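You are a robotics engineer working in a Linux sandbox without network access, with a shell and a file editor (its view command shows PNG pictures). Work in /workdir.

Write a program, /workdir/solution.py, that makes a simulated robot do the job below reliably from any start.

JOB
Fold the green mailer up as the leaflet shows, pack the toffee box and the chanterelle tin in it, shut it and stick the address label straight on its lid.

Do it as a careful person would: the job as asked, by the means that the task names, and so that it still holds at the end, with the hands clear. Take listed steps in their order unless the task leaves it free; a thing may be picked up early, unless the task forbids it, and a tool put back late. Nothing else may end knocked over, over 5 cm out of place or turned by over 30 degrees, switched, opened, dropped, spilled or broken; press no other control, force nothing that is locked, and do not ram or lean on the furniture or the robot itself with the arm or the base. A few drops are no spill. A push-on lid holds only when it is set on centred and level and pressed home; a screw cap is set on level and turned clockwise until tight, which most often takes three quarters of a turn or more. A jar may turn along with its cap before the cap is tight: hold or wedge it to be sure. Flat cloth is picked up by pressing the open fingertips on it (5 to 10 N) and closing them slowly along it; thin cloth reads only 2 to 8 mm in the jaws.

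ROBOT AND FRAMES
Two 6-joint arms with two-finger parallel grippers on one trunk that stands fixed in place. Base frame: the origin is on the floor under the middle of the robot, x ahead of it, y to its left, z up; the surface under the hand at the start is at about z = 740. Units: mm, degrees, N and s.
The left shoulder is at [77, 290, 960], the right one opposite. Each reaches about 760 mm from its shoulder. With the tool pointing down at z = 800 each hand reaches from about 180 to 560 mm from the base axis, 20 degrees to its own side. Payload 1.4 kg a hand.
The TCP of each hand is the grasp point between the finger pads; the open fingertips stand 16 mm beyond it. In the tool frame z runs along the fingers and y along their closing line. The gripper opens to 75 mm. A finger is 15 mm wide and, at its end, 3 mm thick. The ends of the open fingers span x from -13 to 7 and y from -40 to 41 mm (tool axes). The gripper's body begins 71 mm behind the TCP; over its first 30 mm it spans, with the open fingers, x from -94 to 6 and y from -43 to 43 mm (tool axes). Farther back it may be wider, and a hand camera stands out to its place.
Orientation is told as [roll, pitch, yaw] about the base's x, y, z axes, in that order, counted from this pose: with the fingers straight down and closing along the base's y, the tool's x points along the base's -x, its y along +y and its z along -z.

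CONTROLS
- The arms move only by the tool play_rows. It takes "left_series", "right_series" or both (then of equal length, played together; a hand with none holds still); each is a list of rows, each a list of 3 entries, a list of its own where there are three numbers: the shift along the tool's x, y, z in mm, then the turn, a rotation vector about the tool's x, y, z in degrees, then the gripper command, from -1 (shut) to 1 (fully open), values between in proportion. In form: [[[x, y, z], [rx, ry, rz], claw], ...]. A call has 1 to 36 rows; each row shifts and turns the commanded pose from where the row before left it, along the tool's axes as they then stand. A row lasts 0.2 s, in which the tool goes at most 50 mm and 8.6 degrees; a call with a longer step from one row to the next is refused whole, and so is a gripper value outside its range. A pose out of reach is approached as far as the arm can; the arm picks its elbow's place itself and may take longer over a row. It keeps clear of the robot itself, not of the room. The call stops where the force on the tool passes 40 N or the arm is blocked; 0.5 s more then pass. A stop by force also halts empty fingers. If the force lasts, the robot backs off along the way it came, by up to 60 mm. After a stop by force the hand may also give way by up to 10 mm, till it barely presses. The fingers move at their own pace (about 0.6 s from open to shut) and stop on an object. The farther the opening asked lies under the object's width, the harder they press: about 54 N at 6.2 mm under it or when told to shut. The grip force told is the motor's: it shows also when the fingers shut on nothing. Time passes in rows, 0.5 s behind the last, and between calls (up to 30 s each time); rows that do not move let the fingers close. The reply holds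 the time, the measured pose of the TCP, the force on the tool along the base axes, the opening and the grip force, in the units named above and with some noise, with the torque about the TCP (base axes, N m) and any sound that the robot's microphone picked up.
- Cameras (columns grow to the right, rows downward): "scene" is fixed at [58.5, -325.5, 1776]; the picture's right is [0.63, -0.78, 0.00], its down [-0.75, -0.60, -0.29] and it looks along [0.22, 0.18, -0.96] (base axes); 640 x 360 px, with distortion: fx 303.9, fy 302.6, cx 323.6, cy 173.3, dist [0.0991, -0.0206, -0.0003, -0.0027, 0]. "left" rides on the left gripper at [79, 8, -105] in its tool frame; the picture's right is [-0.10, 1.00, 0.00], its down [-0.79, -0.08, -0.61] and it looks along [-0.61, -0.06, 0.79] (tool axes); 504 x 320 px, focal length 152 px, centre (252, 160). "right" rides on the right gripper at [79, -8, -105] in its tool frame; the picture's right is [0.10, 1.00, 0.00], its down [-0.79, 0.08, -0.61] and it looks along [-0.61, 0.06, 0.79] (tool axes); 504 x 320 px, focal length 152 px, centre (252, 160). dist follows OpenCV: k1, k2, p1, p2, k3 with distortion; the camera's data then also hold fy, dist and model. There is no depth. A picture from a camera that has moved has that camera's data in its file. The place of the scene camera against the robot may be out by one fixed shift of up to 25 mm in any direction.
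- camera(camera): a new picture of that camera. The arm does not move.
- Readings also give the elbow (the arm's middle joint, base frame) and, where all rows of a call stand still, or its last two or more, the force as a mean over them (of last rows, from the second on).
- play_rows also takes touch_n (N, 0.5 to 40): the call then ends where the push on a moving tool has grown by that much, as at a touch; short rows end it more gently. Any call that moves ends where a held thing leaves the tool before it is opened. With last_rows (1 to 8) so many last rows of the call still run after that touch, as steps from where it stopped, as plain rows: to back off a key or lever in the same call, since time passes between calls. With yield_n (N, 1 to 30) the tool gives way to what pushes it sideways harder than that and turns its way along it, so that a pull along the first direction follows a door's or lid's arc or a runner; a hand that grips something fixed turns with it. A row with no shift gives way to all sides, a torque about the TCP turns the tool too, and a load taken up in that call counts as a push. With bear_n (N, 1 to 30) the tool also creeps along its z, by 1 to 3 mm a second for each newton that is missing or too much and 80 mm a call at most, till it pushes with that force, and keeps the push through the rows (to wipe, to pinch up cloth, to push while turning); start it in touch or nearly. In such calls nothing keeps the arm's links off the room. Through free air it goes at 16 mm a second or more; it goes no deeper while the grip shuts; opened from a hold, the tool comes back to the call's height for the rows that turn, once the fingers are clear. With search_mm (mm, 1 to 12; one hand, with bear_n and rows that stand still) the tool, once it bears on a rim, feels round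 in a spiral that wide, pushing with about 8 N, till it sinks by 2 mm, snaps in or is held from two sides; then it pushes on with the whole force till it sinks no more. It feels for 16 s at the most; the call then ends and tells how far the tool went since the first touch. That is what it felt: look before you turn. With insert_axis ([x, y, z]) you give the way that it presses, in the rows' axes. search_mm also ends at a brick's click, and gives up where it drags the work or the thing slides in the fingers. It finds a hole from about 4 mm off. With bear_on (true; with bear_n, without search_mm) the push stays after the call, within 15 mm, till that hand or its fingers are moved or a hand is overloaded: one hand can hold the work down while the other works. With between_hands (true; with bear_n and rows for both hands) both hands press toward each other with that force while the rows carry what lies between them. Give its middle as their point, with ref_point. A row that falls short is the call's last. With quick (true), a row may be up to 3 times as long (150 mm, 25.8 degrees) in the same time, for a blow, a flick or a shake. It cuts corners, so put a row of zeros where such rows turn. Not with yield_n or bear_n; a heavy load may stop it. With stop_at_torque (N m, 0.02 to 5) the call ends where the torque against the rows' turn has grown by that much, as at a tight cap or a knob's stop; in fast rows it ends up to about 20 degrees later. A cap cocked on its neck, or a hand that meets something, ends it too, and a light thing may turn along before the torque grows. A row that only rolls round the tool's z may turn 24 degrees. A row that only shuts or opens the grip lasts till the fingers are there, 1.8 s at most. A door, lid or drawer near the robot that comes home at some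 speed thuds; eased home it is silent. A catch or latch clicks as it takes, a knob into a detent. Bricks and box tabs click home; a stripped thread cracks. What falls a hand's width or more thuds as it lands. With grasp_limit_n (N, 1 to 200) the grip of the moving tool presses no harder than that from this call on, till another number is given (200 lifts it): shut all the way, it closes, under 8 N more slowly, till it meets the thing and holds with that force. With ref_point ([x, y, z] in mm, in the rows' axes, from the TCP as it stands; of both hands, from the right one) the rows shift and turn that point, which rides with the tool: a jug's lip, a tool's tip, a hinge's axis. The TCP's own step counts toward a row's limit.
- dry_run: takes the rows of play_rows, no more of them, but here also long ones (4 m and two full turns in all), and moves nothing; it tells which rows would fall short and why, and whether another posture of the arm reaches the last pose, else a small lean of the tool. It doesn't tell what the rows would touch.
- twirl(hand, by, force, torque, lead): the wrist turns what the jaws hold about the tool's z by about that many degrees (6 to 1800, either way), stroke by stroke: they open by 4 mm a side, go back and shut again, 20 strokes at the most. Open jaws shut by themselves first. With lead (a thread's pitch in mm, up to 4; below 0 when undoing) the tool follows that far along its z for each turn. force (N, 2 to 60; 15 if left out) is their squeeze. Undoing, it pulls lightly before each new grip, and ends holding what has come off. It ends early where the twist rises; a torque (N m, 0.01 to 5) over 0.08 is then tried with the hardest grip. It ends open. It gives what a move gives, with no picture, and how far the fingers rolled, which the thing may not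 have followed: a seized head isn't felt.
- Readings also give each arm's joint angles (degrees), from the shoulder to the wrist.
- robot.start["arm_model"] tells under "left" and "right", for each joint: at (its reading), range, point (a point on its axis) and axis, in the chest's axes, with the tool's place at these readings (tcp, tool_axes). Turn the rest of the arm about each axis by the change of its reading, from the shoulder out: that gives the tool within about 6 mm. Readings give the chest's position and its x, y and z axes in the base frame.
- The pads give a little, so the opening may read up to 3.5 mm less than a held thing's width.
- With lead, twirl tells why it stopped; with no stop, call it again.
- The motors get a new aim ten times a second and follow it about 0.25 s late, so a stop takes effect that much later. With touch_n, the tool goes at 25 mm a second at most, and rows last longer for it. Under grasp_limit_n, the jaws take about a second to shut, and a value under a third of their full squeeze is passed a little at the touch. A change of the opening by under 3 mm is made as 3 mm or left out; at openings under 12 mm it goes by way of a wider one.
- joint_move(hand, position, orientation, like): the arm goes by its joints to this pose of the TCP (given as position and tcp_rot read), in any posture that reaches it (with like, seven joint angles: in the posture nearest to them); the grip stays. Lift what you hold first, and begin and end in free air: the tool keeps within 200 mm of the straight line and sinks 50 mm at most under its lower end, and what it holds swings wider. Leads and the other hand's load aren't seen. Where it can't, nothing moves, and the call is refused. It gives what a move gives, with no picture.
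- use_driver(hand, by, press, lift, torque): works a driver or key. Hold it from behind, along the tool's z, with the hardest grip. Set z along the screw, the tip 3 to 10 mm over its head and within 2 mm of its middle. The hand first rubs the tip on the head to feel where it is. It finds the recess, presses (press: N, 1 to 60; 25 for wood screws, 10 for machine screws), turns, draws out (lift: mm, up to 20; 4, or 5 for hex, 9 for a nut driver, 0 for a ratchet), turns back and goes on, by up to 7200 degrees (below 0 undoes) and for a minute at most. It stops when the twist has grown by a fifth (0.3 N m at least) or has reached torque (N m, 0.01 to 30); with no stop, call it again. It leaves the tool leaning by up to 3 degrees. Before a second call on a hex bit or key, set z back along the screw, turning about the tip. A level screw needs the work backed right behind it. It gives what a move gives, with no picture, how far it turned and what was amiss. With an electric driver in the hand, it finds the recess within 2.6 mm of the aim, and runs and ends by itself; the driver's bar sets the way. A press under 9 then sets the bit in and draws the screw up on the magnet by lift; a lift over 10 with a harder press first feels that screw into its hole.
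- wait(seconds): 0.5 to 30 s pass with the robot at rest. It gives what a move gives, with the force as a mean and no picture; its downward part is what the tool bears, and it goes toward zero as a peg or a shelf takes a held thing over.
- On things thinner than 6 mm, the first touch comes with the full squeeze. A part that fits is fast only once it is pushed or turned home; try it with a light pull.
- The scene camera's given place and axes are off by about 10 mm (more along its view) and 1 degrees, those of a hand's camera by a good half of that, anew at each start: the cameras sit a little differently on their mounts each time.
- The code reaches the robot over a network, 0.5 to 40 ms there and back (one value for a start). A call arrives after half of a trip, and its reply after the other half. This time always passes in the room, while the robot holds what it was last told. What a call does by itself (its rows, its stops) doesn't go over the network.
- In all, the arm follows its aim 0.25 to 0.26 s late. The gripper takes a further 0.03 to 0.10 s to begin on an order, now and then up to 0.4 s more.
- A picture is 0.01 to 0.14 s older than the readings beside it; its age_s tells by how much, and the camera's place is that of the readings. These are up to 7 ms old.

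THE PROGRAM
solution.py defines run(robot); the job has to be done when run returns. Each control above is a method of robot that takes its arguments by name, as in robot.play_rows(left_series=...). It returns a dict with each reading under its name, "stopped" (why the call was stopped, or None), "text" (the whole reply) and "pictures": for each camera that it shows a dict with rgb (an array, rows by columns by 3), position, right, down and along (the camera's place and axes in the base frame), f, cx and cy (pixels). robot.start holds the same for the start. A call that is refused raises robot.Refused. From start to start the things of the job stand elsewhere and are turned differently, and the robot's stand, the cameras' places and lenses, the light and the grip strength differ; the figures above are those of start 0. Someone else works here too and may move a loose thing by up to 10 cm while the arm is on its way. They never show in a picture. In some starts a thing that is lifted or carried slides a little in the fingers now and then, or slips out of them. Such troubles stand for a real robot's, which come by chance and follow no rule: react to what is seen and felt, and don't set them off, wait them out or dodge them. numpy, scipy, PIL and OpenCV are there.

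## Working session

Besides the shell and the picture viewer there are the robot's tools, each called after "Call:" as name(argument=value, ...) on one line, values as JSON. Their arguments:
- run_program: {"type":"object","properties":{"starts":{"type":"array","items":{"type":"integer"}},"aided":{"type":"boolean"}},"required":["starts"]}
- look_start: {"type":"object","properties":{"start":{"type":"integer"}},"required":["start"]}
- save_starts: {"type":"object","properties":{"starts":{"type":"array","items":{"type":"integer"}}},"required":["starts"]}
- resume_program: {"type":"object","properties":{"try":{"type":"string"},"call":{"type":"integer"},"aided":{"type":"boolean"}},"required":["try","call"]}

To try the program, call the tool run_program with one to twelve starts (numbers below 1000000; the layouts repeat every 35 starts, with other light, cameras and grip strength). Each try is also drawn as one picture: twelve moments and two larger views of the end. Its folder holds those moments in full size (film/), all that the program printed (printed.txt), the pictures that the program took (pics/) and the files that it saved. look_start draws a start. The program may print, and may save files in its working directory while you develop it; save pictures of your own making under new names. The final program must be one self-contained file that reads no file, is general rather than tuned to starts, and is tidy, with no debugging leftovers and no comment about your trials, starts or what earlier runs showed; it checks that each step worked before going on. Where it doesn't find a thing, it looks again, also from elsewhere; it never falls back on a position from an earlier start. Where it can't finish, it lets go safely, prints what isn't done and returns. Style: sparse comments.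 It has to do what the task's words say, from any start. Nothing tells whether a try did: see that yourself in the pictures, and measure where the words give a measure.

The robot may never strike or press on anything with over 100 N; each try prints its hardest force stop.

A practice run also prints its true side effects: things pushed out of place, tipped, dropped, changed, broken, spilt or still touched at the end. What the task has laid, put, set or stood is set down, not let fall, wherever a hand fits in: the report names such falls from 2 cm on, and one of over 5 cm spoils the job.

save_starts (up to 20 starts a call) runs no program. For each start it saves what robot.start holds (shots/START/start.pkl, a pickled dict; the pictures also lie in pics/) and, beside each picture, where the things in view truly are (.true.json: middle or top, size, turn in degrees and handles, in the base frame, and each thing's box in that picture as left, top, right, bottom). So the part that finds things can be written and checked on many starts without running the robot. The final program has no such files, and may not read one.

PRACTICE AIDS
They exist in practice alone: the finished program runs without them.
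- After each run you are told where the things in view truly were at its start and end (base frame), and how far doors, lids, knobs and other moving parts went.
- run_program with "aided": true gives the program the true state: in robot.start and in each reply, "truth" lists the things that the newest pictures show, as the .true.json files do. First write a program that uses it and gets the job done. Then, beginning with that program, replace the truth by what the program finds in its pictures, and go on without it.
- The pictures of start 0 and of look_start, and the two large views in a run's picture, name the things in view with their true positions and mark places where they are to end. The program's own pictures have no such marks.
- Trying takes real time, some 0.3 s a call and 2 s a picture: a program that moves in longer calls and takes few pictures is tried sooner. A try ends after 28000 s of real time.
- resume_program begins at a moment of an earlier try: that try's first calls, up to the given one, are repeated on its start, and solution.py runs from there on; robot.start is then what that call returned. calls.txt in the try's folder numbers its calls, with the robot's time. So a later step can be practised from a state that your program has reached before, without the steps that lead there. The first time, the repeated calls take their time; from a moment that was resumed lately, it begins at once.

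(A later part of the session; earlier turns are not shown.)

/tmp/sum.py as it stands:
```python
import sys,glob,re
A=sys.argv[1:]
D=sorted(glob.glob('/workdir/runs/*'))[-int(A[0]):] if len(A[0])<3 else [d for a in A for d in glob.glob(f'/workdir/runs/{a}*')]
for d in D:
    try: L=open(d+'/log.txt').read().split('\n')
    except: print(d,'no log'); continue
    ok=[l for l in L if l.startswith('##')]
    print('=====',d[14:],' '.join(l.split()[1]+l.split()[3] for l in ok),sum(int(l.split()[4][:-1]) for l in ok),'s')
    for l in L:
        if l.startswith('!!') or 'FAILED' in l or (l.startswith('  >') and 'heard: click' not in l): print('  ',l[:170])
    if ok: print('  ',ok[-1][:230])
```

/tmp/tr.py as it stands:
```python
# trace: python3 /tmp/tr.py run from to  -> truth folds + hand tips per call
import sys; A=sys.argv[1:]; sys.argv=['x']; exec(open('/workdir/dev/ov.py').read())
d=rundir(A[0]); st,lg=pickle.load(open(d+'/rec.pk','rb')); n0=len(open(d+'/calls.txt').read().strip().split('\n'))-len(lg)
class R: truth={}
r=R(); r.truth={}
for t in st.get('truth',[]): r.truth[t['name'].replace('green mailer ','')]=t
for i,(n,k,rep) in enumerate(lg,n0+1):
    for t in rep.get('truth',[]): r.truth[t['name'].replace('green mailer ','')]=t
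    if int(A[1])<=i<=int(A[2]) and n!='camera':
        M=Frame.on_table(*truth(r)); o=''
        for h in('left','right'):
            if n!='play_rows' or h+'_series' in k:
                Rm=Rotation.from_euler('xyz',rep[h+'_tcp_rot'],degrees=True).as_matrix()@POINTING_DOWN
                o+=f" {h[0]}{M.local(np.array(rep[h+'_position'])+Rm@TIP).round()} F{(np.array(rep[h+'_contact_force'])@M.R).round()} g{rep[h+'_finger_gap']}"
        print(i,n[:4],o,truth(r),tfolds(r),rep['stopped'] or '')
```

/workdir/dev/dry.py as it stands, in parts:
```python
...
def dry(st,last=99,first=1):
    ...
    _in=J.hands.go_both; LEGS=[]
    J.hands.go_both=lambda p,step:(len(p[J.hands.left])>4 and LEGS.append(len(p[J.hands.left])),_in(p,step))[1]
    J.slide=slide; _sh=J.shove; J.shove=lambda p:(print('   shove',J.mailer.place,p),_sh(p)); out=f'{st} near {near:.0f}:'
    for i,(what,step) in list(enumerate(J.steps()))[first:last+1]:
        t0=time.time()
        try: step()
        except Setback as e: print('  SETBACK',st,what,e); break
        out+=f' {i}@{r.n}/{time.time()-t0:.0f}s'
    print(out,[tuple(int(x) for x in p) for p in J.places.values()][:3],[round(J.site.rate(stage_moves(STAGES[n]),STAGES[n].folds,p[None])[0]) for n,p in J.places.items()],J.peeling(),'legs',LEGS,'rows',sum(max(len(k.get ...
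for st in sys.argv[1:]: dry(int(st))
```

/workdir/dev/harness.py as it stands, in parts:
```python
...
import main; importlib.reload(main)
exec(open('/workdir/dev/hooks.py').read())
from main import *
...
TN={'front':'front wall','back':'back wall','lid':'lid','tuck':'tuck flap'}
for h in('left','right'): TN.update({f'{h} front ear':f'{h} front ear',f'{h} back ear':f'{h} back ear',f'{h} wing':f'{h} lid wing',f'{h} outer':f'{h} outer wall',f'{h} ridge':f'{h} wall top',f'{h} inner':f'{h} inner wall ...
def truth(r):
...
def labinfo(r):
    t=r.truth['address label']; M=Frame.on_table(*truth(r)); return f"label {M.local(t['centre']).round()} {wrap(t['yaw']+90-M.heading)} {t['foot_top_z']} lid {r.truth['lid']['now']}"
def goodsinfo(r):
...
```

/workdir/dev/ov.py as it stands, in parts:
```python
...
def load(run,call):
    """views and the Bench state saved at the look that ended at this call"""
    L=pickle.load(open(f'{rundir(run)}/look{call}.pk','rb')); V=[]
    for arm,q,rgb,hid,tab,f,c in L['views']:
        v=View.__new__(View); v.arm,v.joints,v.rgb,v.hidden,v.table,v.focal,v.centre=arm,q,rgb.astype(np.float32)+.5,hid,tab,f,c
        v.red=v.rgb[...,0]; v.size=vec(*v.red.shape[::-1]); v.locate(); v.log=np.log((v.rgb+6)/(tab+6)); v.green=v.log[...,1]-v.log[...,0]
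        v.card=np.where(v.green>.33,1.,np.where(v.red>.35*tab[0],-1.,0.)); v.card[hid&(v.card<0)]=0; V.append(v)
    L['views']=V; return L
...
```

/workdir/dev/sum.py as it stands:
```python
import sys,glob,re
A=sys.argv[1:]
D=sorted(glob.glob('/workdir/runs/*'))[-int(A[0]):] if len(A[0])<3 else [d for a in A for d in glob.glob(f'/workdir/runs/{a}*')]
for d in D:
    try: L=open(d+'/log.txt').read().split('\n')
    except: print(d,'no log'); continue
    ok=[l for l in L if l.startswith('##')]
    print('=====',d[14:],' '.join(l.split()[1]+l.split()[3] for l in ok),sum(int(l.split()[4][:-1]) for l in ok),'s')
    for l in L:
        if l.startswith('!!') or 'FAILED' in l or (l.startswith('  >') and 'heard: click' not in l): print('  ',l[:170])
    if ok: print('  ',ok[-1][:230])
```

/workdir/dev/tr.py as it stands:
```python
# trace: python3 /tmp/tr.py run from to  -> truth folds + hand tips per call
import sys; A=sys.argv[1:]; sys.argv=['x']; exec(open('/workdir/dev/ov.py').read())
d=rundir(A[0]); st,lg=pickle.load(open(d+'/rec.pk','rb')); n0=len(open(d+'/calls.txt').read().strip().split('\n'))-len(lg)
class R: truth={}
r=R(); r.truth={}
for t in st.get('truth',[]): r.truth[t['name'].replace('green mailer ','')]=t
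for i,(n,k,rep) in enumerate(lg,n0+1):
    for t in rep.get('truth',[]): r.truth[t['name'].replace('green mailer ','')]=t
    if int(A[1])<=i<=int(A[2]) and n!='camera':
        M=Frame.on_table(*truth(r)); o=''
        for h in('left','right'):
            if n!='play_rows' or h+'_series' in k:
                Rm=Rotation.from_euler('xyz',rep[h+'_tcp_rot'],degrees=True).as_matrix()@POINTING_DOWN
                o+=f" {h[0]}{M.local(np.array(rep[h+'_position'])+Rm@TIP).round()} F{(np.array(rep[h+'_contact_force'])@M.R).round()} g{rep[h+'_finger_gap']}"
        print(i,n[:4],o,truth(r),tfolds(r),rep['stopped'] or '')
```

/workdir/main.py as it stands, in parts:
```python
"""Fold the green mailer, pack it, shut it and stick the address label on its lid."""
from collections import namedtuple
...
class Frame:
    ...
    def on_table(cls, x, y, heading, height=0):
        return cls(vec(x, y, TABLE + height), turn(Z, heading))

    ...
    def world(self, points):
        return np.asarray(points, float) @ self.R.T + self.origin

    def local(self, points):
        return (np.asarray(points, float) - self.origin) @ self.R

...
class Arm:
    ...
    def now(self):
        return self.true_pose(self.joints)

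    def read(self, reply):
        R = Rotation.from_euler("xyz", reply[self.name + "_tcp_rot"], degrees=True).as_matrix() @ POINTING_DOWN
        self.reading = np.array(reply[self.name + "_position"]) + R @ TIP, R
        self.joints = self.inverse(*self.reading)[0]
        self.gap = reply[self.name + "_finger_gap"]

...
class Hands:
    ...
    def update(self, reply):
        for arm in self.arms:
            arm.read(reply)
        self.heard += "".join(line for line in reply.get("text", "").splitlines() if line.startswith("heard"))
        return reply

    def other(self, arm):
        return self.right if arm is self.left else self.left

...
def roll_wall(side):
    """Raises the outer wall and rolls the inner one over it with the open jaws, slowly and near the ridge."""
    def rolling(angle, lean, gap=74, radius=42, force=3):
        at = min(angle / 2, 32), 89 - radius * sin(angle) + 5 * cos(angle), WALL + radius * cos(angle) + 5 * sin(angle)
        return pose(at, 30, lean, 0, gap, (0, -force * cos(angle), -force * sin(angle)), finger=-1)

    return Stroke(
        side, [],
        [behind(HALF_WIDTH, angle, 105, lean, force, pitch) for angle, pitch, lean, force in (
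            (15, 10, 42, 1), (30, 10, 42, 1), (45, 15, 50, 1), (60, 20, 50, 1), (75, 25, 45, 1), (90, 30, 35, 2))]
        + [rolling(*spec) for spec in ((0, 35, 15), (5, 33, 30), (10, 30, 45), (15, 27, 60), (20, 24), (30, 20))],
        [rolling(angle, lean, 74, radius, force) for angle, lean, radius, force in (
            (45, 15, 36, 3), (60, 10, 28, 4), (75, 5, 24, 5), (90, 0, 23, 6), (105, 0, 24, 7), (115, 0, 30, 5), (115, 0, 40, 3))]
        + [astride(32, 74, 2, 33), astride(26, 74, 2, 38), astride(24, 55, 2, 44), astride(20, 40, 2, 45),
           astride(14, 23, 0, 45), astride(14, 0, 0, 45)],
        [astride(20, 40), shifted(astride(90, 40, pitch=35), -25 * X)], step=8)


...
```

```bash
cd /workdir; python3 /tmp/sum.py 101 | cut -c1-200 | head -40; sed -n '/== 6/,$p' runs/101_start59/log.txt | cut -c1-200 | head -70; grep 'front wall.: ' runs/101_start59/log.txt
```

```text
===== 101_start53 0@27 1@35 2@82 3@117 4@136 5@166 6@192 7@219 8@251 9@266 10@319 11@346 12@361 13@376 1695 s
     > 179 ['stopped in row 21 (left hand): the held thing left the tool; the commanded pose is now the measured one']
     > 334 ['stopped in row 1 (right hand): the held thing left the tool; the commanded pose is now the measured one']
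     > 336 ['stopped in row 2 (right hand): the held thing left the tool; the commanded pose is now the measured one']
   ## 13 ok @376 66s [393. -40.   3.] fr89 ba91 li91 tu88 lfe90 lbe90 lw103 lo90 lr90 li89 rfe90 rbe90 rw98 ro90 rr93 ri86 label [  0. -15.  63.] -1.0 [801.0, 805.0] lid 91.3 
===== 101_start59 0@27 1@34 2@71 3@106 4@124 5@143 6@168 7@229 1116 s
   !! [184] Setback: the side wall did not roll in.
   !! [207] Setback: the side wall did not roll in.
   !! [229] Setback: the side wall did not roll in.
   ## 7 FAIL @229 287s [393. -52.  -5.] fr89 ba89 li-35 tu8 lfe90 lbe90 lo90 lr92 li88 rfe90 rbe91 rr28 ri4  
===== 101_start66 0@30 1@44 2@90 3@125 4@143 5@162 6@190 7@216 8@234 9@249 10@301 11@327 12@342 13@357 1706 s
     > 180 ['stopped in row 1 (left hand): the held thing left the tool; the commanded pose is now the measured one']
     > 181 ['stopped in row 2 (left hand): the held thing left the tool; the commanded pose is now the measured one']
     > 185 ['stopped in row 5 (left hand): the force on the tool passed its limit at 42 N (the readings are from after the stop); the commanded pose is now the measured one'
    [185] l FAILED off [2.  1.9 6.7] F [  0.   0. -14.] felt [-5.  2. 14.] gap 9.7
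     > 317 ['stopped in row 1 (right hand): the held thing left the tool; the commanded pose is now the measured one']
   ## 13 ok @357 71s [365. -50.  -6.] fr89 ba91 li91 tu88 lfe90 lbe90 lw103 lo90 lr88 li91 rfe90 rbe90 rw100 ro90 rr91 ri88 label [ -3. -16.  63.] 1.0 [801.0, 804.0] lid 91.3 
===== 101_start85 0@27 1@35 2@87 3@129 4@147 5@166 6@191 7@216 8@252 9@280 10@334 11@359 12@374 13@389 1729 s
   ## 13 ok @389 67s [383. -37.   3.] fr90 ba91 li92 tu88 lfe90 lbe90 lw103 lo90 lr90 li90 rfe90 rbe90 rw99 ro90 rr90 ri89 label [ -3. -20.  63.] -1.0 [801.0, 805.0] lid 91.5 
== 6 fold the left side wall
 [145] look True [401. -55. -10.] d [ 1. -3. -0.] err [  2. -10.  -1.] [(80, 0.94)] fr90/88 ba78/80 li-33/-36 tu5/8 lfe85/81 rfe84/78 lbe84/80 rbe76/67
 [146] l  off [-1.1 -1.  -0.6] F [ 0. -0. -2.] felt [ 3. -2.  4.] gap 2.0
 [150] look True [401. -52. -10.] d [1. 3. 0.] err [ 2. -7. -1.] [(185, 0.95)] fr89/88 ba90/91 li-34/-36 tu5/8 lfe85/81 rfe84/78 lbe84/80 rbe75/67
 [151] r  off [ 1.1  1.5 -1. ] F [0. 0. 2.] felt [ 1. -0. -0.] gap 2.0
 [153] r  off [-0.9 -1.3 -3.2] F [ 0.  0. -8.] felt [-2. -3. 14.] gap 2.0
 [154] l  off [-5.9 -3.4 -0.4] F [-0. -3. -1.] felt [-4.  5.  2.] gap 74.5
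 [158] r  off [ 0.6 -0.4 -3. ] F [ 0.  0. -8.] felt [ 0. -2. 11.] gap 2.0
  > 163 ['heard: click, click']
 [164] l  off [-6.3  0.9 -0.3] F [  0.   0. -14.] felt [-8.  2. 25.] gap 9.8
## 6 ok @168 160s [400. -44.  -9.] fr89 ba88 li-36 tu8 lfe90 lbe90 lo90 lr90 li89 rfe78 rbe67  
== 7 fold the right side wall
 [172] look True [400. -54. -11.] d [-3. -3. -1.] err [ -0. -10.  -2.] [(266, 0.83)] fr92/89 ba88/88 li-35/-36 tu6/8 lfe87/90 rfe84/78 lbe86/90 rbe74/67 lo90/90
 [173] l  off [-4.2 -2.6  0.4] F [ 0.  0. -6.] felt [-4.  5.  8.] gap 9.0
 [174] l  off [-0.7 -4.6  0.9] F [ 0.  0. -6.] felt [ 5. -1.  8.] gap 9.0
 [176] look True [394. -65.  -4.] d [ 8. -0.  1.] err [ 1. -5. -2.] [(209, 0.95)] fr89/89 ba87/88 li-33/-36 tu8/8 lfe86/90 rfe84/78 lbe86/90 rbe74/67 lo88/90
 [177] l  off [-0.9 -0.9  2.1] F [0. 0. 2.] felt [ 2. -2. -2.] gap 8.6
 [179] l  off [-3.4  4.9  0.2] F [ 0.  0. -6.] felt [-2.  7. 11.] gap 9.4
 [180] r  off [-2.1  6.5 -1.1] F [ 0.  3. -1.] felt [-0.  0.  2.] gap 74.5
 [184] l  off [-3.2  1.8  0.1] F [ 0.  0. -6.] felt [-1.  5. 10.] gap 9.0
!! [184] Setback: the side wall did not roll in.
 [192] look True [387. -50.  -8.] d [-4.  9. -4.] err [ 0. -5. -2.] [(276, 0.79), (301, 0.82)] fr91/89 ba86/88 li-31/-35 tu8/8 lfe84/90 rfe84/78 lbe82/90 rbe73/67 lo90/90 ro14/-0
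 [195] look True [386. -54.  -8.] d [-1. -4.  0.] err [-1. -9. -2.] [(299, 0.78), (305, 0.79)] fr90/89 ba88/88 li-35/-35 tu8/8 lfe85/90 rfe83/78 lbe85/90 rbe74/67 lo88/90 ro13/-0
 [196] l  off [-4.5 -3.8 -1.5] F [ 0.  0. -6.] felt [0. 1. 6.] gap 8.6
 [197] l  off [-3.9 -3.7 -1.2] F [ 0.  0. -6.] felt [-2.  3.  4.] gap 8.6
 [199] look True [391. -64.  -4.] d [5. 1. 1.] err [ 0. -4. -2.] [(182, 0.85)] fr88/89 ba87/88 li-34/-35 tu8/8 lfe85/90 rfe83/78 lbe85/90 rbe74/67 lo86/90 ro2/0
 [200] l  off [-1.7  0.1 -0.7] F [0. 0. 2.] felt [ 2. -4. -1.] gap 8.6
 [202] l  off [-4.1 -1.3 -1.6] F [ 0.  0. -6.] felt [-4.  4.  4.] gap 9.0
 [203] r  off [-2.6  7.  -1.2] F [ 0.  3. -1.] felt [-2. -0.  0.] gap 74.1
 [207] l  off [-3.5 -1.4 -1.6] F [ 0.  0. -6.] felt [-2.  2.  5.] gap 9.0
!! [207] Setback: the side wall did not roll in.
 [215] look True [388. -54.  -8.] d [-3.  8. -4.] err [ 0. -5. -2.] [(316, 0.81), (314, 0.81)] fr89/89 ba87/89 li-31/-35 tu8/8 lfe83/90 rfe83/78 lbe81/90 rbe72/67 lo90/90 ro15/0
 [218] look True [388. -58.  -8.] d [-1. -4.  0.] err [-0. -9. -2.] [(292, 0.72), (291, 0.73)] fr89/89 ba89/89 li-35/-35 tu8/8 lfe83/90 rfe83/78 lbe86/90 rbe72/67 lo88/90 ro14/0
 [219] l  off [-4.2 -2.4 -1.1] F [ 0.  0. -6.] felt [-1.  2.  5.] gap 8.6
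 [221] look True [391. -58.  -7.] d [4. 0. 1.] err [ 0. -6. -2.] [(186, 0.83)] fr89/89 ba88/89 li-34/-35 tu8/8 lfe83/90 rfe83/78 lbe86/90 rbe72/67 lo86/90 ro2/0
 [222] l  off [-1.8  0.2  0.2] F [0. 0. 2.] felt [ 2. -2. -1.] gap 8.6
 [224] l  off [-3.5 -1.9 -1.2] F [ 0.  0. -6.] felt [-1.  3.  3.] gap 8.6
 [225] r  off [-1.6  8.7 -2.8] F [ 0.  3. -1.] felt [-3. -2. -0.] gap 74.5
 [229] l  off [-3.5 -2.1 -1.3] F [ 0.  0. -6.] felt [-0.  1.  4.] gap 9.0
!! [229] Setback: the side wall did not roll in.
## 7 FAIL @229 287s [393. -52.  -5.] fr89 ba89 li-35 tu8 lfe90 lbe90 lo90 lr92 li88 rfe90 rbe91 rr28 ri4  
{'front wall': array([386., -65.,  90.]), 'back wall': array([386., -65.,  90.]), 'right ears': array([386., -35.,  15.]), 'left side': array([398., -50., -10.]), 'right side': array([386., -65.,  -5.]), 'packing': array([386., -65., -10.]), 'flaps': array([386., -35.,  -5.]), 'shutting': array([386., -35.,   0.]), 'nudging': array([386., -65.,  90.])} label [ 549.9 -380.7   16.2] {'toffee box': array([638.2, 169.7, 170.3]), 'chanterelle tin': array([519.8, 110.9,  69.8])} err [-0.4 -5.6 -1.1]
```

View /workdir/runs/101_start59/film.png

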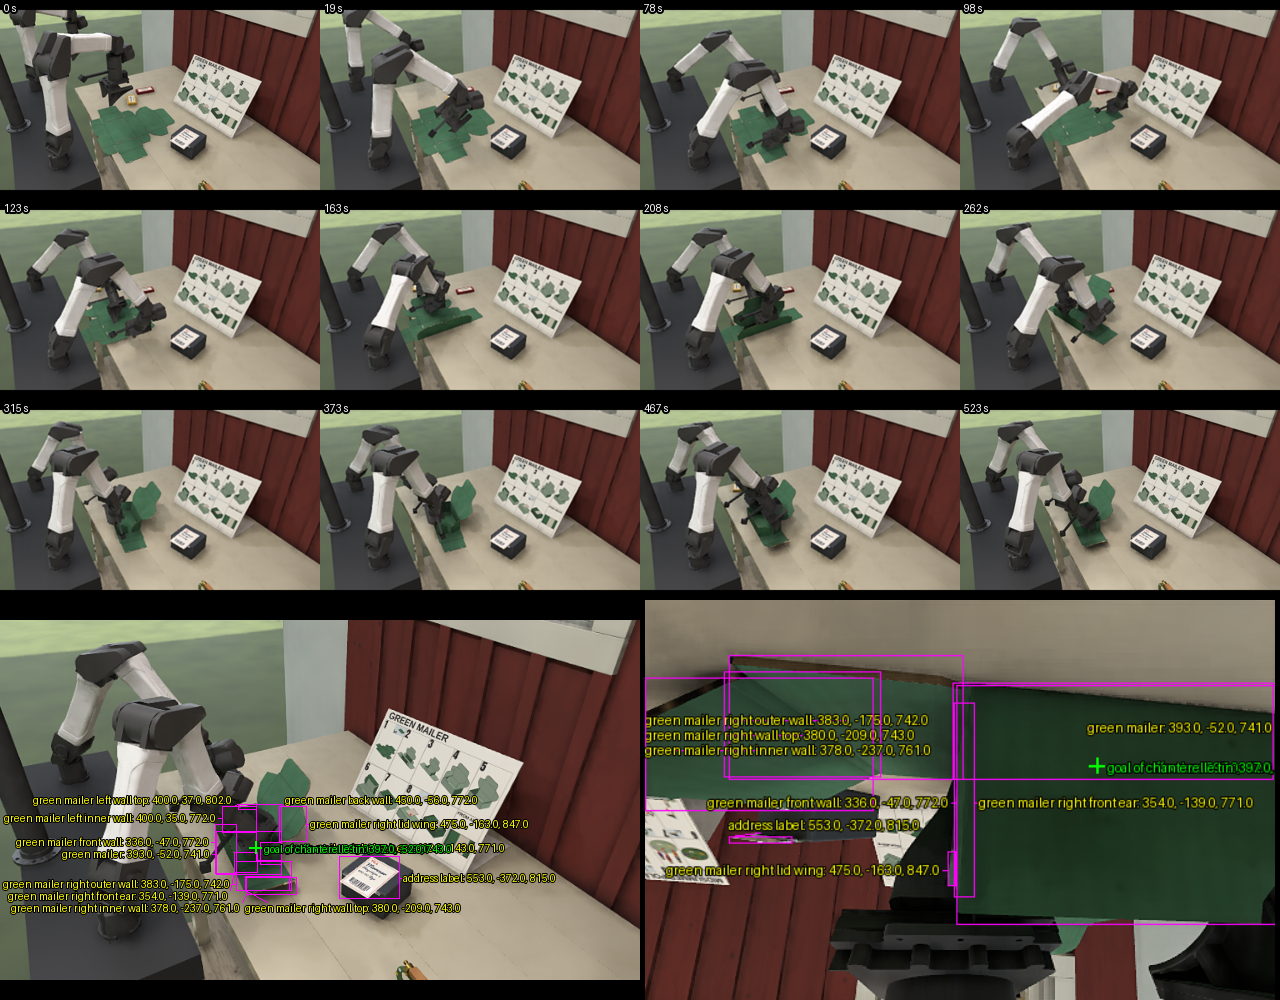

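```bash
cd /workdir; cat /tmp/g.sh; cat > /tmp/t59.py <<'E'
import sys; sys.path.insert(0,'/workdir')
import main; from main import *
exec(open('/workdir/dev/hooks.py').read())
d=sys.argv[1]; a,b=map(int,sys.argv[2:4])
job,n,tr=pickle.load(open(d+'/step5.pk','rb'))
st,lg=pickle.load(open(d+'/rec.pk','rb')); T={}
for i,(name,kw,r) in enumerate(lg[:b]):
    T.update({t['name'].replace('green mailer ',''):t for t in r.get('truth',[])})
    if i+1<a: continue
    if 'left_position' not in r or name=='camera': print(i+1,name); continue
    m=T['green mailer']; M=Frame.on_table(*m['centre'][:2],m['yaw']+90); out=''
    for arm in job.hands.arms:
        arm.read(r); out+=f" {arm.name[0]} {M.local(arm.now.p).round(1)} F{np.round(r.get(arm.name+'_contact_force',[0]))} g{arm.gap}"
    s=sys.argv[4]
    print(i+1,out,m['foot_top_z'],[ (T[s+k]['now'],T[s+k]['foot_top_z']) for k in (' outer wall',' wall top',' inner wall')])
E
python3 /tmp/t59.py runs/101_start59 175 184 right;  python3 /tmp/t59.py runs/101_start59 199 204 right; python3 /tmp/t59.py runs/101_start59 150 155 left; echo; grep -n '== 7' -A9 runs/101_start85/log.txt | cut -c1-100;  python3 /tmp/t59.py runs/101_start85 199 204 right
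```

```text
python3 /tmp/tr.py "$@" | sed -E 's/ (tu|lw|rw)[0-9-]+//g; s/ li-[0-9]+//' | cut -c1-175
199 camera
150 camera

96:== 7 fold the right side wall
97- [195] look True [366.  65. -17.] d [ 3. -4. -1.] err [-14.   8.   1.] [(280, 0.78), (252, 0.82)]
98- [196] l  off [-4.5 -2.   0.2] F [ 0.  0. -6.] felt [-0.  3. 10.] gap 8.7
99- [197] l  off [-3.3 -8.6 -0.8] F [ 0.  0. -6.] felt [ 2. -3. 12.] gap 8.7
100- [199] look True [386. 151.   1.] d [ 0. -9.  1.] err [-18.  12.   2.] [(211, 0.8), (70, 0.3)] f
101- [200] l  off [-0.4 -1.7  1.6] F [0. 0. 2.] felt [ 0.  0. -0.] gap 8.7
102- [202] l  off [-4.5  5.4  0.1] F [ 0.  0. -6.] felt [-1. 10.  9.] gap 9.2
103- [203] r  off [-1.3  5.6  4.4] F [-0.  3. -1.] felt [-4. -4.  2.] gap 73.8
104- [207] l  off [-4.  -0.9 -0.6] F [ 0.  0. -6.] felt [-1.  3.  9.] gap 9.0
105-  > 212 ['heard: click, click']
199 cameraTraceback (most recent call last):
  File "/tmp/t59.py", line 15, in <module>
    print(i+1,out,m['foot_top_z'],[ (T[s+k]['now'],T[s+k]['foot_top_z']) for k in (' outer wall',' wall top',' inner wall')])
                                                   ~~~~~~^^^^^^^^^^^^^^
KeyError: 'foot_top_z'
Traceback (most recent call last):
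  File "/tmp/t59.py", line 15, in <module>
    print(i+1,out,m['foot_top_z'],[ (T[s+k]['now'],T[s+k]['foot_top_z']) for k in (' outer wall',' wall top',' inner wall')])
                                                   ~~~~~~^^^^^^^^^^^^^^
KeyError: 'foot_top_z'
Traceback (most recent call last):
  File "/tmp/t59.py", line 15, in <module>
    print(i+1,out,m['foot_top_z'],[ (T[s+k]['now'],T[s+k]['foot_top_z']) for k in (' outer wall',' wall top',' inner wall')])
                                                   ~~~~~~^^^^^^^^^^^^^^
KeyError: 'foot_top_z'
Traceback (most recent call last):
  File "/tmp/t59.py", line 15, in <module>
    print(i+1,out,m['foot_top_z'],[ (T[s+k]['now'],T[s+k]['foot_top_z']) for k in (' outer wall',' wall top',' inner wall')])
                                                   ~~~~~~^^^^^^^^^^^^^^
KeyError: 'foot_top_z'
```

```bash
cd /workdir; sed -i "s/T\[s+k\]\['foot_top_z'\]/T[s+k]['centre'][2]/; s/m\['foot_top_z'\],/m['centre'][2],/" /tmp/t59.py; python3 /tmp/t59.py runs/101_start59 175 184 right;  python3 /tmp/t59.py runs/101_start59 199 204 right; python3 /tmp/t59.py runs/101_start59 150 155 left; echo;  python3 /tmp/t59.py runs/101_start85 199 204 right; echo; python3 /tmp/t59.py runs/101_start66 196 203 right; echo; python3 /tmp/t59.py runs/101_start53 198 205 right
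```

```text
175  l [-2.8 79.7 30.6] F[2. 1. 8.] g9.0 r [ -20.4 -250.6   43.2] F[-3.  2.  0.] g0.0 742.0 [(0.1, 742.0), (0.2, 742.0), (0.0, 742.0)]
176 camera
177  l [-1.3 82.9 32.3] F[ 2. -2. -2.] g8.6 r [ -12.8 -253.7   43.3] F[-1.  1.  1.] g0.0 746.0 [(0.1, 751.0), (0.2, 753.0), (0.0, 754.0)]
178  l [-2.4 79.8 31.5] F[ 1. -0.  0.] g8.6 r [  -3.2 -217.6    0.7] F[  1. -13.   9.] g0.0 744.0 [(2.4, 748.0), (0.6, 750.0), (0.4, 753.0)]
179  l [-3.4 79.  30.2] F[-2.  7. 11.] g9.4 r [  -2.3 -217.4    0.4] F[ -1. -10.  10.] g0.0 741.0 [(4.3, 744.0), (2.1, 746.0), (1.8, 751.0)]
180  l [-3.4 79.7 30. ] F[0. 4. 9.] g9.0 r [  12.7 -104.5   87.6] F[-0.  0.  2.] g74.5 741.0 [(0.2, 742.0), (26.3, 743.0), (1.8, 751.0)]
181  l [-3.3 80.1 30. ] F[-1.  4. 10.] g9.0 r [  20.1 -100.2   43.2] F[ 1.  1. -1.] g74.5 741.0 [(0.2, 742.0), (26.3, 743.0), (1.8, 751.0)]
182  l [-3.2 80.  30.1] F[-1.  4. 10.] g9.0 r [ 28.9 -94.   10.8] F[ 1. -1. -1.] g2.0 741.0 [(0.2, 742.0), (26.3, 743.0), (3.4, 760.0)]
183  l [-3.2 80.  30.1] F[-2.  4. 11.] g9.0 r [ 28.9 -94.1  10.8] F[ 1. -1. -1.] g2.0 741.0 [(0.2, 742.0), (26.3, 743.0), (3.4, 760.0)]
184  l [-3.2 79.9 30.1] F[-1.  5. 10.] g9.0 r [ 28.9 -94.   10.8] F[ 2. -1. -1.] g2.0 741.0 [(0.2, 742.0), (26.3, 743.0), (3.4, 760.0)]
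199 camera
200  l [-3.  81.8 29.6] F[ 2. -4. -1.] g8.6 r [ -15.8 -253.3   43.1] F[-1.  0.  2.] g0.0 745.0 [(0.0, 750.0), (26.2, 753.0), (3.4, 770.0)]
201  l [-3.  82.  29.5] F[ 2. -2. -1.] g8.6 r [  -3.2 -200.5    1.1] F[ 2. -4.  1.] g0.0 745.0 [(0.0, 750.0), (26.2, 753.0), (3.4, 770.0)]
202  l [-4.1 80.8 28.4] F[-4.  4.  4.] g9.0 r [  -7.  -197.2    1.1] F[-0. -0. -1.] g0.0 742.0 [(0.7, 742.0), (28.8, 744.0), (5.9, 763.0)]
203  l [-4.9 80.5 28.5] F[-2.  2.  5.] g9.0 r [  10.5 -105.3   87.6] F[-2. -0.  0.] g74.1 742.0 [(0.1, 742.0), (27.5, 743.0), (5.9, 763.0)]
204  l [-4.7 80.4 28.5] F[-2.  2.  4.] g9.0 r [  19.  -100.7   43.1] F[-3. -2. -0.] g74.1 742.0 [(0.1, 742.0), (27.5, 743.0), (5.9, 763.0)]
150 camera
151  l [ 11.  233.1  45.3] F[0. 0. 0.] g0.0 r [-56.1 -52.   32.3] F[ 1. -0. -0.] g2.0 750.0 [(0.1, 761.0), (0.1, 764.0), (0.0, 767.0)]
152  l [  7.2 198.    2.6] F[2. 3. 1.] g0.0 r [-56.4 -51.3  31.6] F[ 1. -0.  0.] g2.0 749.0 [(0.3, 760.0), (0.1, 763.0), (0.0, 766.0)]
153  l [  7.1 197.6   2.4] F[ 1.  0. -1.] g0.0 r [-58.2 -50.5  25.8] F[-2. -3. 14.] g2.0 742.0 [(7.2, 745.0), (4.4, 750.0), (3.9, 759.0)]
154  l [18.1 96.6 88.4] F[-4.  5.  2.] g74.5 r [-57.2 -50.3  25.8] F[-2. -2. 14.] g2.0 741.0 [(90.4, 772.0), (20.4, 806.0), (13.4, 834.0)]
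155  l [29.7 85.6 46.1] F[-4.  4.  2.] g74.5 r [-58.1 -50.2  25.8] F[-1. -2. 15.] g2.0 741.0 [(87.9, 772.0), (96.1, 802.0), (25.8, 787.0)]

199 camera
200  l [-24.2 102.   31. ] F[ 0.  0. -0.] g8.7 r [ -16.9 -233.7   45.8] F[-2.  0.  0.] g0.0 747.0 [(0.0, 753.0), (0.6, 755.0), (0.1, 757.0)]
201  l [-22.7  98.3  31.3] F[2. 1. 2.] g8.7 r [ -15.9 -202.8    2.8] F[ 1. -6. -0.] g0.0 743.0 [(2.4, 746.0), (0.6, 748.0), (0.4, 751.0)]
202  l [-24.5  96.9  30.1] F[-1. 10.  9.] g9.2 r [ -13.1 -202.4    2.8] F[ 0. -4.  1.] g0.0 742.0 [(3.4, 743.0), (2.1, 745.0), (1.7, 749.0)]
203  l [-24.5  97.5  29.3] F[-2.  4.  9.] g9.0 r [ -3.1 -90.9  93.1] F[-4. -4.  2.] g73.8 741.0 [(90.4, 772.0), (24.9, 806.0), (10.0, 833.0)]
204  l [-24.4  98.1  29.3] F[-2.  5. 10.] g9.0 r [  7.4 -86.6  49. ] F[ 0. -1.  2.] g74.1 741.0 [(85.4, 772.0), (76.9, 803.0), (53.2, 787.0)]

196  l [-11.8  98.4  22.2] F[-1.  3.  8.] g8.6 r [   7.8 -369.8  170.7] F[-2. -0. -1.] g74.9 741.0 [(0.1, 742.0), (0.4, 742.0), (0.2, 743.0)]
197  l [-8.8 97.5 22.7] F[3. 1. 8.] g8.6 r [ -52.2 -283.3  170.8] F[-0.  0. -0.] g74.9 742.0 [(0.1, 742.0), (0.4, 742.0), (0.2, 743.0)]
198  l [-8.8 97.5 22.7] F[3. 0. 7.] g8.6 r [   0.1 -236.5   43.9] F[-1.  1.  1.] g0.0 742.0 [(0.1, 742.0), (0.4, 742.0), (0.2, 742.0)]
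199 camera
200  l [-8.  99.7 24.5] F[ 2. -4. -1.] g8.6 r [   4.2 -238.5   43.9] F[-2.  2.  2.] g0.0 745.0 [(0.1, 749.0), (0.4, 751.0), (0.2, 752.0)]
201  l [-7.8 97.9 24. ] F[1. 1. 1.] g8.6 r [   7.6 -206.4    0.1] F[  2. -10.   6.] g0.0 743.0 [(1.5, 746.0), (0.4, 747.0), (0.2, 749.0)]
202  l [-10.3  96.6  23.5] F[-0. 11. 11.] g9.4 r [   8.4 -206.6   -0.2] F[ 1. -7.  4.] g0.0 742.0 [(3.0, 743.0), (1.6, 744.0), (1.3, 748.0)]
203  l [-10.1  97.6  22.8] F[-1.  4.  6.] g9.0 r [ 16.6 -90.3  88. ] F[-5. -4.  2.] g73.4 741.0 [(90.4, 772.0), (22.5, 806.0), (19.0, 831.0)]

198  l [-23.3  93.4  27.6] F[1. 2. 9.] g9.0 r [ -83.9 -434.4  170.7] F[-4. -0. -1.] g75.0 741.0 [(0.3, 742.0), (0.3, 742.0), (0.2, 742.0)]
199  l [-22.4  94.2  28.3] F[ 2.  3. 10.] g9.0 r [ -40.4 -284.9  171. ] F[-2.  0. -0.] g75.0 742.0 [(0.3, 742.0), (0.3, 742.0), (0.2, 742.0)]
200  l [-22.3  94.5  28.3] F[3. 1. 8.] g9.0 r [ -23.7 -239.5   46.3] F[ 1. -1.  1.] g0.0 742.0 [(0.2, 742.0), (0.2, 742.0), (0.1, 742.0)]
201 camera
202  l [-18.7  96.9  30.5] F[ 0. -1. -2.] g8.8 r [ -22.8 -239.5   46.3] F[-1.  0.  1.] g0.0 745.0 [(0.2, 750.0), (0.2, 752.0), (0.1, 753.0)]
203  l [-20.8  94.8  29.7] F[-0.  1.  6.] g8.8 r [ -12.  -211.5    0.3] F[ 4. -6. -2.] g0.0 743.0 [(1.1, 746.0), (0.2, 747.0), (0.1, 748.0)]
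204  l [-20.5  93.6  28.1] F[-1.  8.  9.] g9.2 r [ -13.8 -211.5   -0.1] F[ 3. -5.  0.] g0.0 741.0 [(2.5, 743.0), (1.2, 744.0), (0.9, 747.0)]
205  l [-20.5  93.7  28.3] F[0. 5. 8.] g9.2 r [  -2.6 -102.7   88.6] F[-1. -2. -0.] g73.5 741.0 [(90.4, 772.0), (22.2, 806.0), (9.7, 834.0)]
```

```bash
cd /workdir; sed -n '/== 4/,/## 5/p' runs/101_start59/log.txt | cut -c1-200; for d in runs/09[5-9]_* runs/10*; do echo -n "$d "; awk '/== 5/{f=1} f&&/look True/{l=$0} /## 5/{print l; exit}' $d/log.txt | grep -oE 'err \[[^]]*\]|(ba|lfe|rfe|lbe|rbe)[0-9-]+/[0-9-]+' | tr '\n' ' '; echo; done
```

```text
== 4 fold the right ears in
 [110] look True [376. -65.  89.] d [-1. -2. -0.] err [-1. -9. -2.] [(177, 0.79), (179, 0.79)] fr80/80 ba92/91 li-38/-36 tu7/8 lfe-7/-7 rfe-2/-7 lbe-43/-42 rbe-42/-42
 [111] l  off [ 0.1 -0.5 -1.2] F [ 0.  0. -8.] felt [ 0. -5.  7.] gap 2.3
 [112] l  off [ 1.1 -1.6 -2.5] F [ 0.  0. -8.] felt [ 1. -1.  6.] gap 2.3
 [114] look True [388. -38.  16.] d [ 2. -3.  1.] err [ 2. -7. -1.] [(144, 0.84)] fr90/89 ba88/86 li-38/-36 tu7/8 lfe-7/-7 rfe-2/-7 lbe-43/-42 rbe-43/-42
 [115] r  off [ 5.8 -1.8 -1.5] F [1. 2. 0.] felt [-2. -2.  1.] gap 0.0
 [118] look True [388. -31.  18.] d [-0.  7.  2.] err [ 2. -7. -1.] [(242, 0.87), (242, 0.87)] fr90/89 ba85/85 li-35/-36 tu7/8 lfe-8/-7 rfe-7/-7 lbe-43/-42 rbe85/67
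 [120] look True [388. -30.  17.] d [-0.  1. -1.] err [ 2. -5. -2.] [(191, 0.93)] fr89/89 ba86/85 li-35/-36 tu6/8 lfe-11/-7 rfe-8/-7 lbe-43/-42 rbe85/67
 [121] r  off [ 1.5 -1.1 -3.2] F [-2.  1.  0.] felt [ 5. -6.  0.] gap 0.0
 [124] look True [387. -32.  17.] d [-1. -2.  0.] err [ 1. -7. -1.] [(217, 0.94), (219, 0.92)] fr89/89 ba84/84 li-33/-36 tu6/8 lfe-7/-7 rfe85/78 lbe-43/-42 rbe86/67
## 4 ok @124 116s [386. -25.  18.] fr89 ba84 li-36 tu8 lfe-7 lbe-42 rfe78 rbe67  
== 5 fold the left ears in
 [129] look True [387. -32.  17.] d [-1.  0.  0.] err [ 1. -7. -1.] [(270, 0.78), (270, 0.78)] fr87/85 ba84/84 li-34/-35 tu6/8 lfe-8/-7 rfe85/78 lbe-41/-42 rbe86/67
 [130] r  off [-2.9 -1.  -2.3] F [ 0.  0. -8.] felt [0. 1. 5.] gap 2.0
 [131] r  off [ 1.  -0.8 -2.2] F [ 0.  0. -8.] felt [4. 1. 5.] gap 2.0
 [133] look True [402. -54. -10.] d [ 4. -4.  0.] err [  2. -10.  -2.] [(68, 0.92)] fr91/88 ba81/82 li-33/-36 tu6/8 lfe-8/-7 rfe85/78 lbe-42/-42 rbe85/67
 [134] l  off [ 2.  -1.1  4. ] F [ 1. -1.  0.] felt [-3.  1.  2.] gap 0.0
 [137] look True [401. -53. -10.] d [-1.  1.  0.] err [ 1. -9. -2.] [(167, 0.79), (166, 0.79), (15, 0.17), (19, 0.19)] fr89/88 ba78/80 li-31/-36 tu6/8 lfe-6/-7 rfe85/78 lbe85/80 rbe81/67
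 [139] look True [399. -50.  -9.] d [-2.  2.  0.] err [-1. -5. -1.] [(132, 0.69), (10, 0.28)] fr88/88 ba79/80 li-31/-36 tu6/8 lfe-8/-7 rfe85/78 lbe85/80 rbe81/67
 [140] l  off [-1.6  3.5 -3.2] F [-2. -1.  0.] felt [ 4.  5. -0.] gap 0.0
 [143] look True [400. -52. -10.] d [ 1. -2. -0.] err [ 1. -7. -1.] [(159, 0.7), (159, 0.7), (7, 0.08), (16, 0.1)] fr86/88 ba78/80 li-28/-36 tu5/8 lfe85/81 rfe84/78 lbe85/80 rbe79/67
## 5 ok @143 121s [399. -45.  -9.] fr88 ba80 li-36 tu8 lfe81 lbe80 rfe78 rbe67  
runs/095_start14 err [ 10. -21.  -2.] ba78/79 lfe85/79 rfe87/81 lbe85/77 rbe80/79 
runs/095_start17 err [-1. 12.  3.] ba78/80 lfe85/79 rfe85/78 lbe85/74 rbe80/82 
runs/095_start21 err [-24.   3.   1.] ba76/78 lfe85/80 rfe85/79 lbe85/73 rbe83/78 
runs/095_start5 err [-7.  1.  0.] ba80/80 lfe85/106 rfe85/78 lbe85/78 rbe82/82 
runs/096_start21 
runs/097_start21 
runs/098_start21 
runs/099_start38 err [5. 8. 2.] ba81/81 lfe85/78 rfe84/80 lbe86/84 rbe87/81 
runs/099_start42 err [-7.  4.  1.] ba80/80 lfe85/80 rfe83/79 lbe86/81 rbe80/83 
runs/099_start47 err [-15. -12.  -3.] ba81/80 lfe85/82 rfe83/78 lbe86/81 rbe77/84 
runs/099_start5 err [-7.  1.  1.] ba80/79 lfe85/79 rfe84/79 lbe85/83 rbe81/81 
runs/100_start50 err [-14.  10.   2.] ba80/80 lfe85/80 rfe86/80 lbe86/81 rbe84/79 
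runs/100_start53 err [-19.   7.   0.] ba79/79 lfe85/79 rfe86/79 lbe85/80 rbe79/80 
runs/100_start66 
runs/100_start69 err [-4.  6.  1.] ba82/82 lfe85/79 rfe85/79 lbe85/77 rbe81/81 
runs/101_start53 err [-19.   6.   0.] ba80/79 lfe85/78 rfe85/78 lbe85/80 rbe79/84 
runs/101_start59 err [ 1. -7. -1.] ba78/80 lfe85/81 rfe84/78 lbe85/80 rbe79/67 
runs/101_start66 err [ 2. 11.  2.] ba83/82 lfe85/77 rfe85/80 lbe86/82 rbe77/83 
runs/101_start85 err [-14.  11.   2.] ba83/82 lfe85/77 rfe85/80 lbe85/79 rbe84/80 
```

```bash
cd /workdir; cat > /tmp/ear.py <<'E'
import sys,re; sys.path.insert(0,'/workdir')
import main; from main import *
exec(open('/workdir/dev/hooks.py').read())
for d in sorted(glob.glob('runs/099_*')+glob.glob('runs/10*')):
    if not os.path.exists(d+'/step5.pk'): continue
    job,n5,tr=pickle.load(open(d+'/step5.pk','rb')); n3=pickle.load(open(d+'/step3.pk','rb'))[1]
    st,lg=pickle.load(open(d+'/rec.pk','rb')); T={}; hist=[]
    for i,(name,kw,r) in enumerate(lg[:n5]):
        T.update({t['name'].replace('green mailer ',''):t for t in r.get('truth',[])}); hist.append(dict(T))
    for i in range(n3,n5):
        name,kw,r=lg[i]
        if name=='wait' and kw['seconds']==6:
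            side='left' if 'left_series' in lg[i-1][1] else 'right'; arm=job.hands.left if side=='left' else job.hands.right; h=job.hands.other(arm)
            L=pickle.load(open(f'{d}/look{i-1}.pk','rb')); B=Frame.on_table(*L['place'])
            f=lambda t:Frame.on_table(*t['green mailer']['centre'][:2],t['green mailer']['yaw']+90)
            M0,M1=f(hist[i-2]),f(hist[i]); h.read(lg[i-3][2]); h0=h.now
            arm.read(r); h.read(r); p=B.local(arm.now.p); q=M1.local(M0.world(p)); end='back' if p[0]>0 else 'front'; m=(1,arm.side,1)
            sp=h.now.R@h0.R.T; qq=B.local(h0.p+sp.T@(arm.now.p-h.now.p))
            print(d[5:],side[0],end[0],'tip',(p*m).round(),'rel',(q*m).round(),'byholder',(qq*m).round(),'ear',hist[i][f'{side} {end} ear']['now'],'wall',hist[i][end+' wall']['now'],'F',np.round(r[side+'_contact_force']),'->',hist[i+2][f'{side} {end} ear']['now'])
E
python3 /tmp/ear.py | sort -k3,3 -k2,2 -s
```

```text
099_start38 l b tip [32. 65. 15.] rel [32. 65. 15.] byholder [32. 65. 15.] ear 143.5 wall 80.9 F [-1.  2.  1.] -> 84.0
099_start42 l b tip [31. 63. 16.] rel [31. 64. 16.] byholder [31. 63. 16.] ear 138.8 wall 80.5 F [-2.  2.  0.] -> 81.1
099_start47 l b tip [31. 64. 17.] rel [32. 64. 17.] byholder [31. 64. 17.] ear 138.5 wall 80.1 F [-2.  1.  2.] -> 81.0
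099_start5 l b tip [33. 63. 15.] rel [31. 65. 15.] byholder [32. 64. 15.] ear 141.7 wall 79.1 F [-2.  2.  2.] -> 82.9
100_start50 l b tip [31. 65. 14.] rel [32. 66. 14.] byholder [31. 65. 14.] ear 138.8 wall 80.5 F [-2.  2.  2.] -> 81.2
100_start53 l b tip [32. 63. 15.] rel [30. 66. 15.] byholder [31. 65. 16.] ear 137.6 wall 78.6 F [-2.  1.  1.] -> 80.5
100_start69 l b tip [27. 64. 11.] rel [27. 65. 11.] byholder [27. 65. 12.] ear 132.5 wall 81.9 F [-0.  0.  1.] -> 77.2
101_start53 l b tip [29. 63. 15.] rel [29. 64. 15.] byholder [29. 63. 15.] ear 136.3 wall 79.2 F [-3.  2.  1.] -> 79.6
101_start59 l b tip [30. 64. 16.] rel [30. 64. 16.] byholder [31. 64. 17.] ear 137.0 wall 79.8 F [-1.  0.  2.] -> 80.1
101_start66 l b tip [30. 62. 16.] rel [30. 62. 16.] byholder [30. 62. 16.] ear 139.6 wall 82.1 F [-1.  0.  1.] -> 81.7
101_start85 l b tip [28. 65. 13.] rel [28. 65. 13.] byholder [28. 65. 13.] ear 134.7 wall 82.4 F [-1.  1.  0.] -> 78.7
099_start38 r b tip [29. 65. 15.] rel [29. 65. 15.] byholder [30. 65. 15.] ear 138.0 wall 81.8 F [-2. -2.  1.] -> 80.7
099_start42 r b tip [30. 64. 16.] rel [30. 64. 16.] byholder [30. 64. 17.] ear 141.6 wall 81.4 F [ 0. -1. -0.] -> 83.0
099_start47 r b tip [30. 63. 15.] rel [30. 63. 15.] byholder [30. 63. 15.] ear 143.8 wall 81.4 F [-2. -2.  1.] -> 84.2
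099_start5 r b tip [30. 64. 15.] rel [30. 65. 15.] byholder [31. 64. 15.] ear 138.3 wall 80.8 F [-1. -1.  2.] -> 80.9
100_start50 r b tip [29. 66. 14.] rel [31. 67. 14.] byholder [31. 67. 15.] ear 134.8 wall 80.8 F [-2. -1.  0.] -> 78.8
100_start53 r b tip [31. 64. 15.] rel [31. 64. 15.] byholder [31. 64. 15.] ear 136.6 wall 81.4 F [-1. -1. -0.] -> 79.8
100_start69 r b tip [28. 65. 14.] rel [29. 66. 14.] byholder [29. 65. 15.] ear 138.2 wall 81.4 F [-2. -1.  1.] -> 80.8
101_start53 r b tip [33. 61. 17.] rel [33. 61. 17.] byholder [33. 61. 17.] ear 143.4 wall 81.0 F [-1. -2.  1.] -> 83.9
101_start59 r b tip [33. 67. 12.] rel [27. 75. 12.] byholder [32. 73. 14.] ear 116.1 wall 84.7 F [-0. -2.  0.] -> 67.1
101_start66 r b tip [30. 64. 13.] rel [31. 65. 13.] byholder [31. 64. 13.] ear 141.4 wall 81.7 F [-2. -2.  1.] -> 82.8
101_start85 r b tip [32. 64. 16.] rel [32. 64. 16.] byholder [33. 64. 16.] ear 137.1 wall 81.5 F [-1. -1.  1.] -> 80.1
099_start38 l f tip [-29.  67.  11.] rel [-30.  68.  11.] byholder [-30.  67.  11.] ear 134.3 wall 91.1 F [3. 5. 2.] -> 77.8
099_start42 l f tip [-29.  66.  12.] rel [-31.  67.  12.] byholder [-30.  67.  13.] ear 138.4 wall 86.2 F [ 2.  5. -1.] -> 80.4
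099_start47 l f tip [-32.  67.  14.] rel [-32.  68.  14.] byholder [-32.  67.  14.] ear 140.5 wall 87.6 F [ 2.  4. -1.] -> 82.1
099_start5 l f tip [-29.  67.   9.] rel [-28.  68.   9.] byholder [-29.  68.   9.] ear 136.6 wall 92.0 F [ 1.  4. -1.] -> 79.3
100_start50 l f tip [-29.  68.  11.] rel [-29.  68.  11.] byholder [-29.  68.  11.] ear 137.7 wall 87.9 F [ 3.  3. -1.] -> 80.1
100_start53 l f tip [-28.  65.  12.] rel [-26.  66.  12.] byholder [-27.  66.  13.] ear 136.4 wall 89.6 F [ 1.  3. -1.] -> 79.4
100_start69 l f tip [-30.  69.   9.] rel [-30.  70.   9.] byholder [-30.  69.   9.] ear 136.4 wall 90.0 F [ 3.  6. -0.] -> 78.8
101_start53 l f tip [-28.  67.  11.] rel [-29.  68.  11.] byholder [-29.  68.  12.] ear 135.0 wall 90.1 F [0. 6. 1.] -> 78.0
101_start59 l f tip [-31.  68.  10.] rel [-31.  67.  10.] byholder [-30.  68.  10.] ear 139.0 wall 88.4 F [3. 5. 0.] -> 80.9
101_start66 l f tip [-27.  68.  12.] rel [-30.  69.  12.] byholder [-28.  69.  12.] ear 134.2 wall 88.6 F [3. 7. 0.] -> 77.3
101_start85 l f tip [-27.  69.  11.] rel [-27.  70.  11.] byholder [-27.  69.  11.] ear 134.1 wall 89.8 F [5. 8. 1.] -> 77.0
099_start38 r f tip [-31.  69.  12.] rel [-31.  70.  12.] byholder [-30.  69.  12.] ear 138.3 wall 89.8 F [ 2. -4.  0.] -> 80.4
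099_start42 r f tip [-28.  66.  13.] rel [-28.  68.  13.] byholder [-28.  67.  13.] ear 136.3 wall 89.2 F [ 3. -4. -0.] -> 79.2
099_start47 r f tip [-28.  67.  13.] rel [-28.  68.  13.] byholder [-27.  68.  13.] ear 134.8 wall 90.0 F [ 3. -5. -1.] -> 77.9
099_start5 r f tip [-28.  67.  11.] rel [-28.  67.  11.] byholder [-28.  68.  11.] ear 135.9 wall 91.1 F [ 3. -4.  0.] -> 78.7
100_start50 r f tip [-31.  68.  11.] rel [-30.  69.  11.] byholder [-30.  69.  11.] ear 138.0 wall 90.4 F [ 3. -1. -2.] -> 80.4
100_start53 r f tip [-30.  66.  12.] rel [-30.  67.  12.] byholder [-29.  67.  13.] ear 135.8 wall 90.4 F [ 0. -5.  2.] -> 79.1
100_start69 r f tip [-31.  68.  10.] rel [-32.  70.  10.] byholder [-31.  69.  10.] ear 136.6 wall 90.5 F [ 2. -3.  3.] -> 79.3
101_start53 r f tip [-26.  66.  12.] rel [-26.  67.  12.] byholder [-26.  66.  12.] ear 134.2 wall 91.0 F [ 1. -5.  3.] -> 78.0
101_start59 r f tip [-28.  66.  10.] rel [-28.  66.  10.] byholder [-27.  66.  10.] ear 135.5 wall 89.0 F [ 4. -5.  1.] -> 78.3
101_start66 r f tip [-31.  67.  11.] rel [-30.  68.  11.] byholder [-30.  68.  12.] ear 137.2 wall 89.6 F [ 3. -4.  0.] -> 80.1
101_start85 r f tip [-30.  67.  13.] rel [-29.  68.  13.] byholder [-29.  67.  13.] ear 137.3 wall 90.5 F [ 2. -3. -0.] -> 79.9
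```

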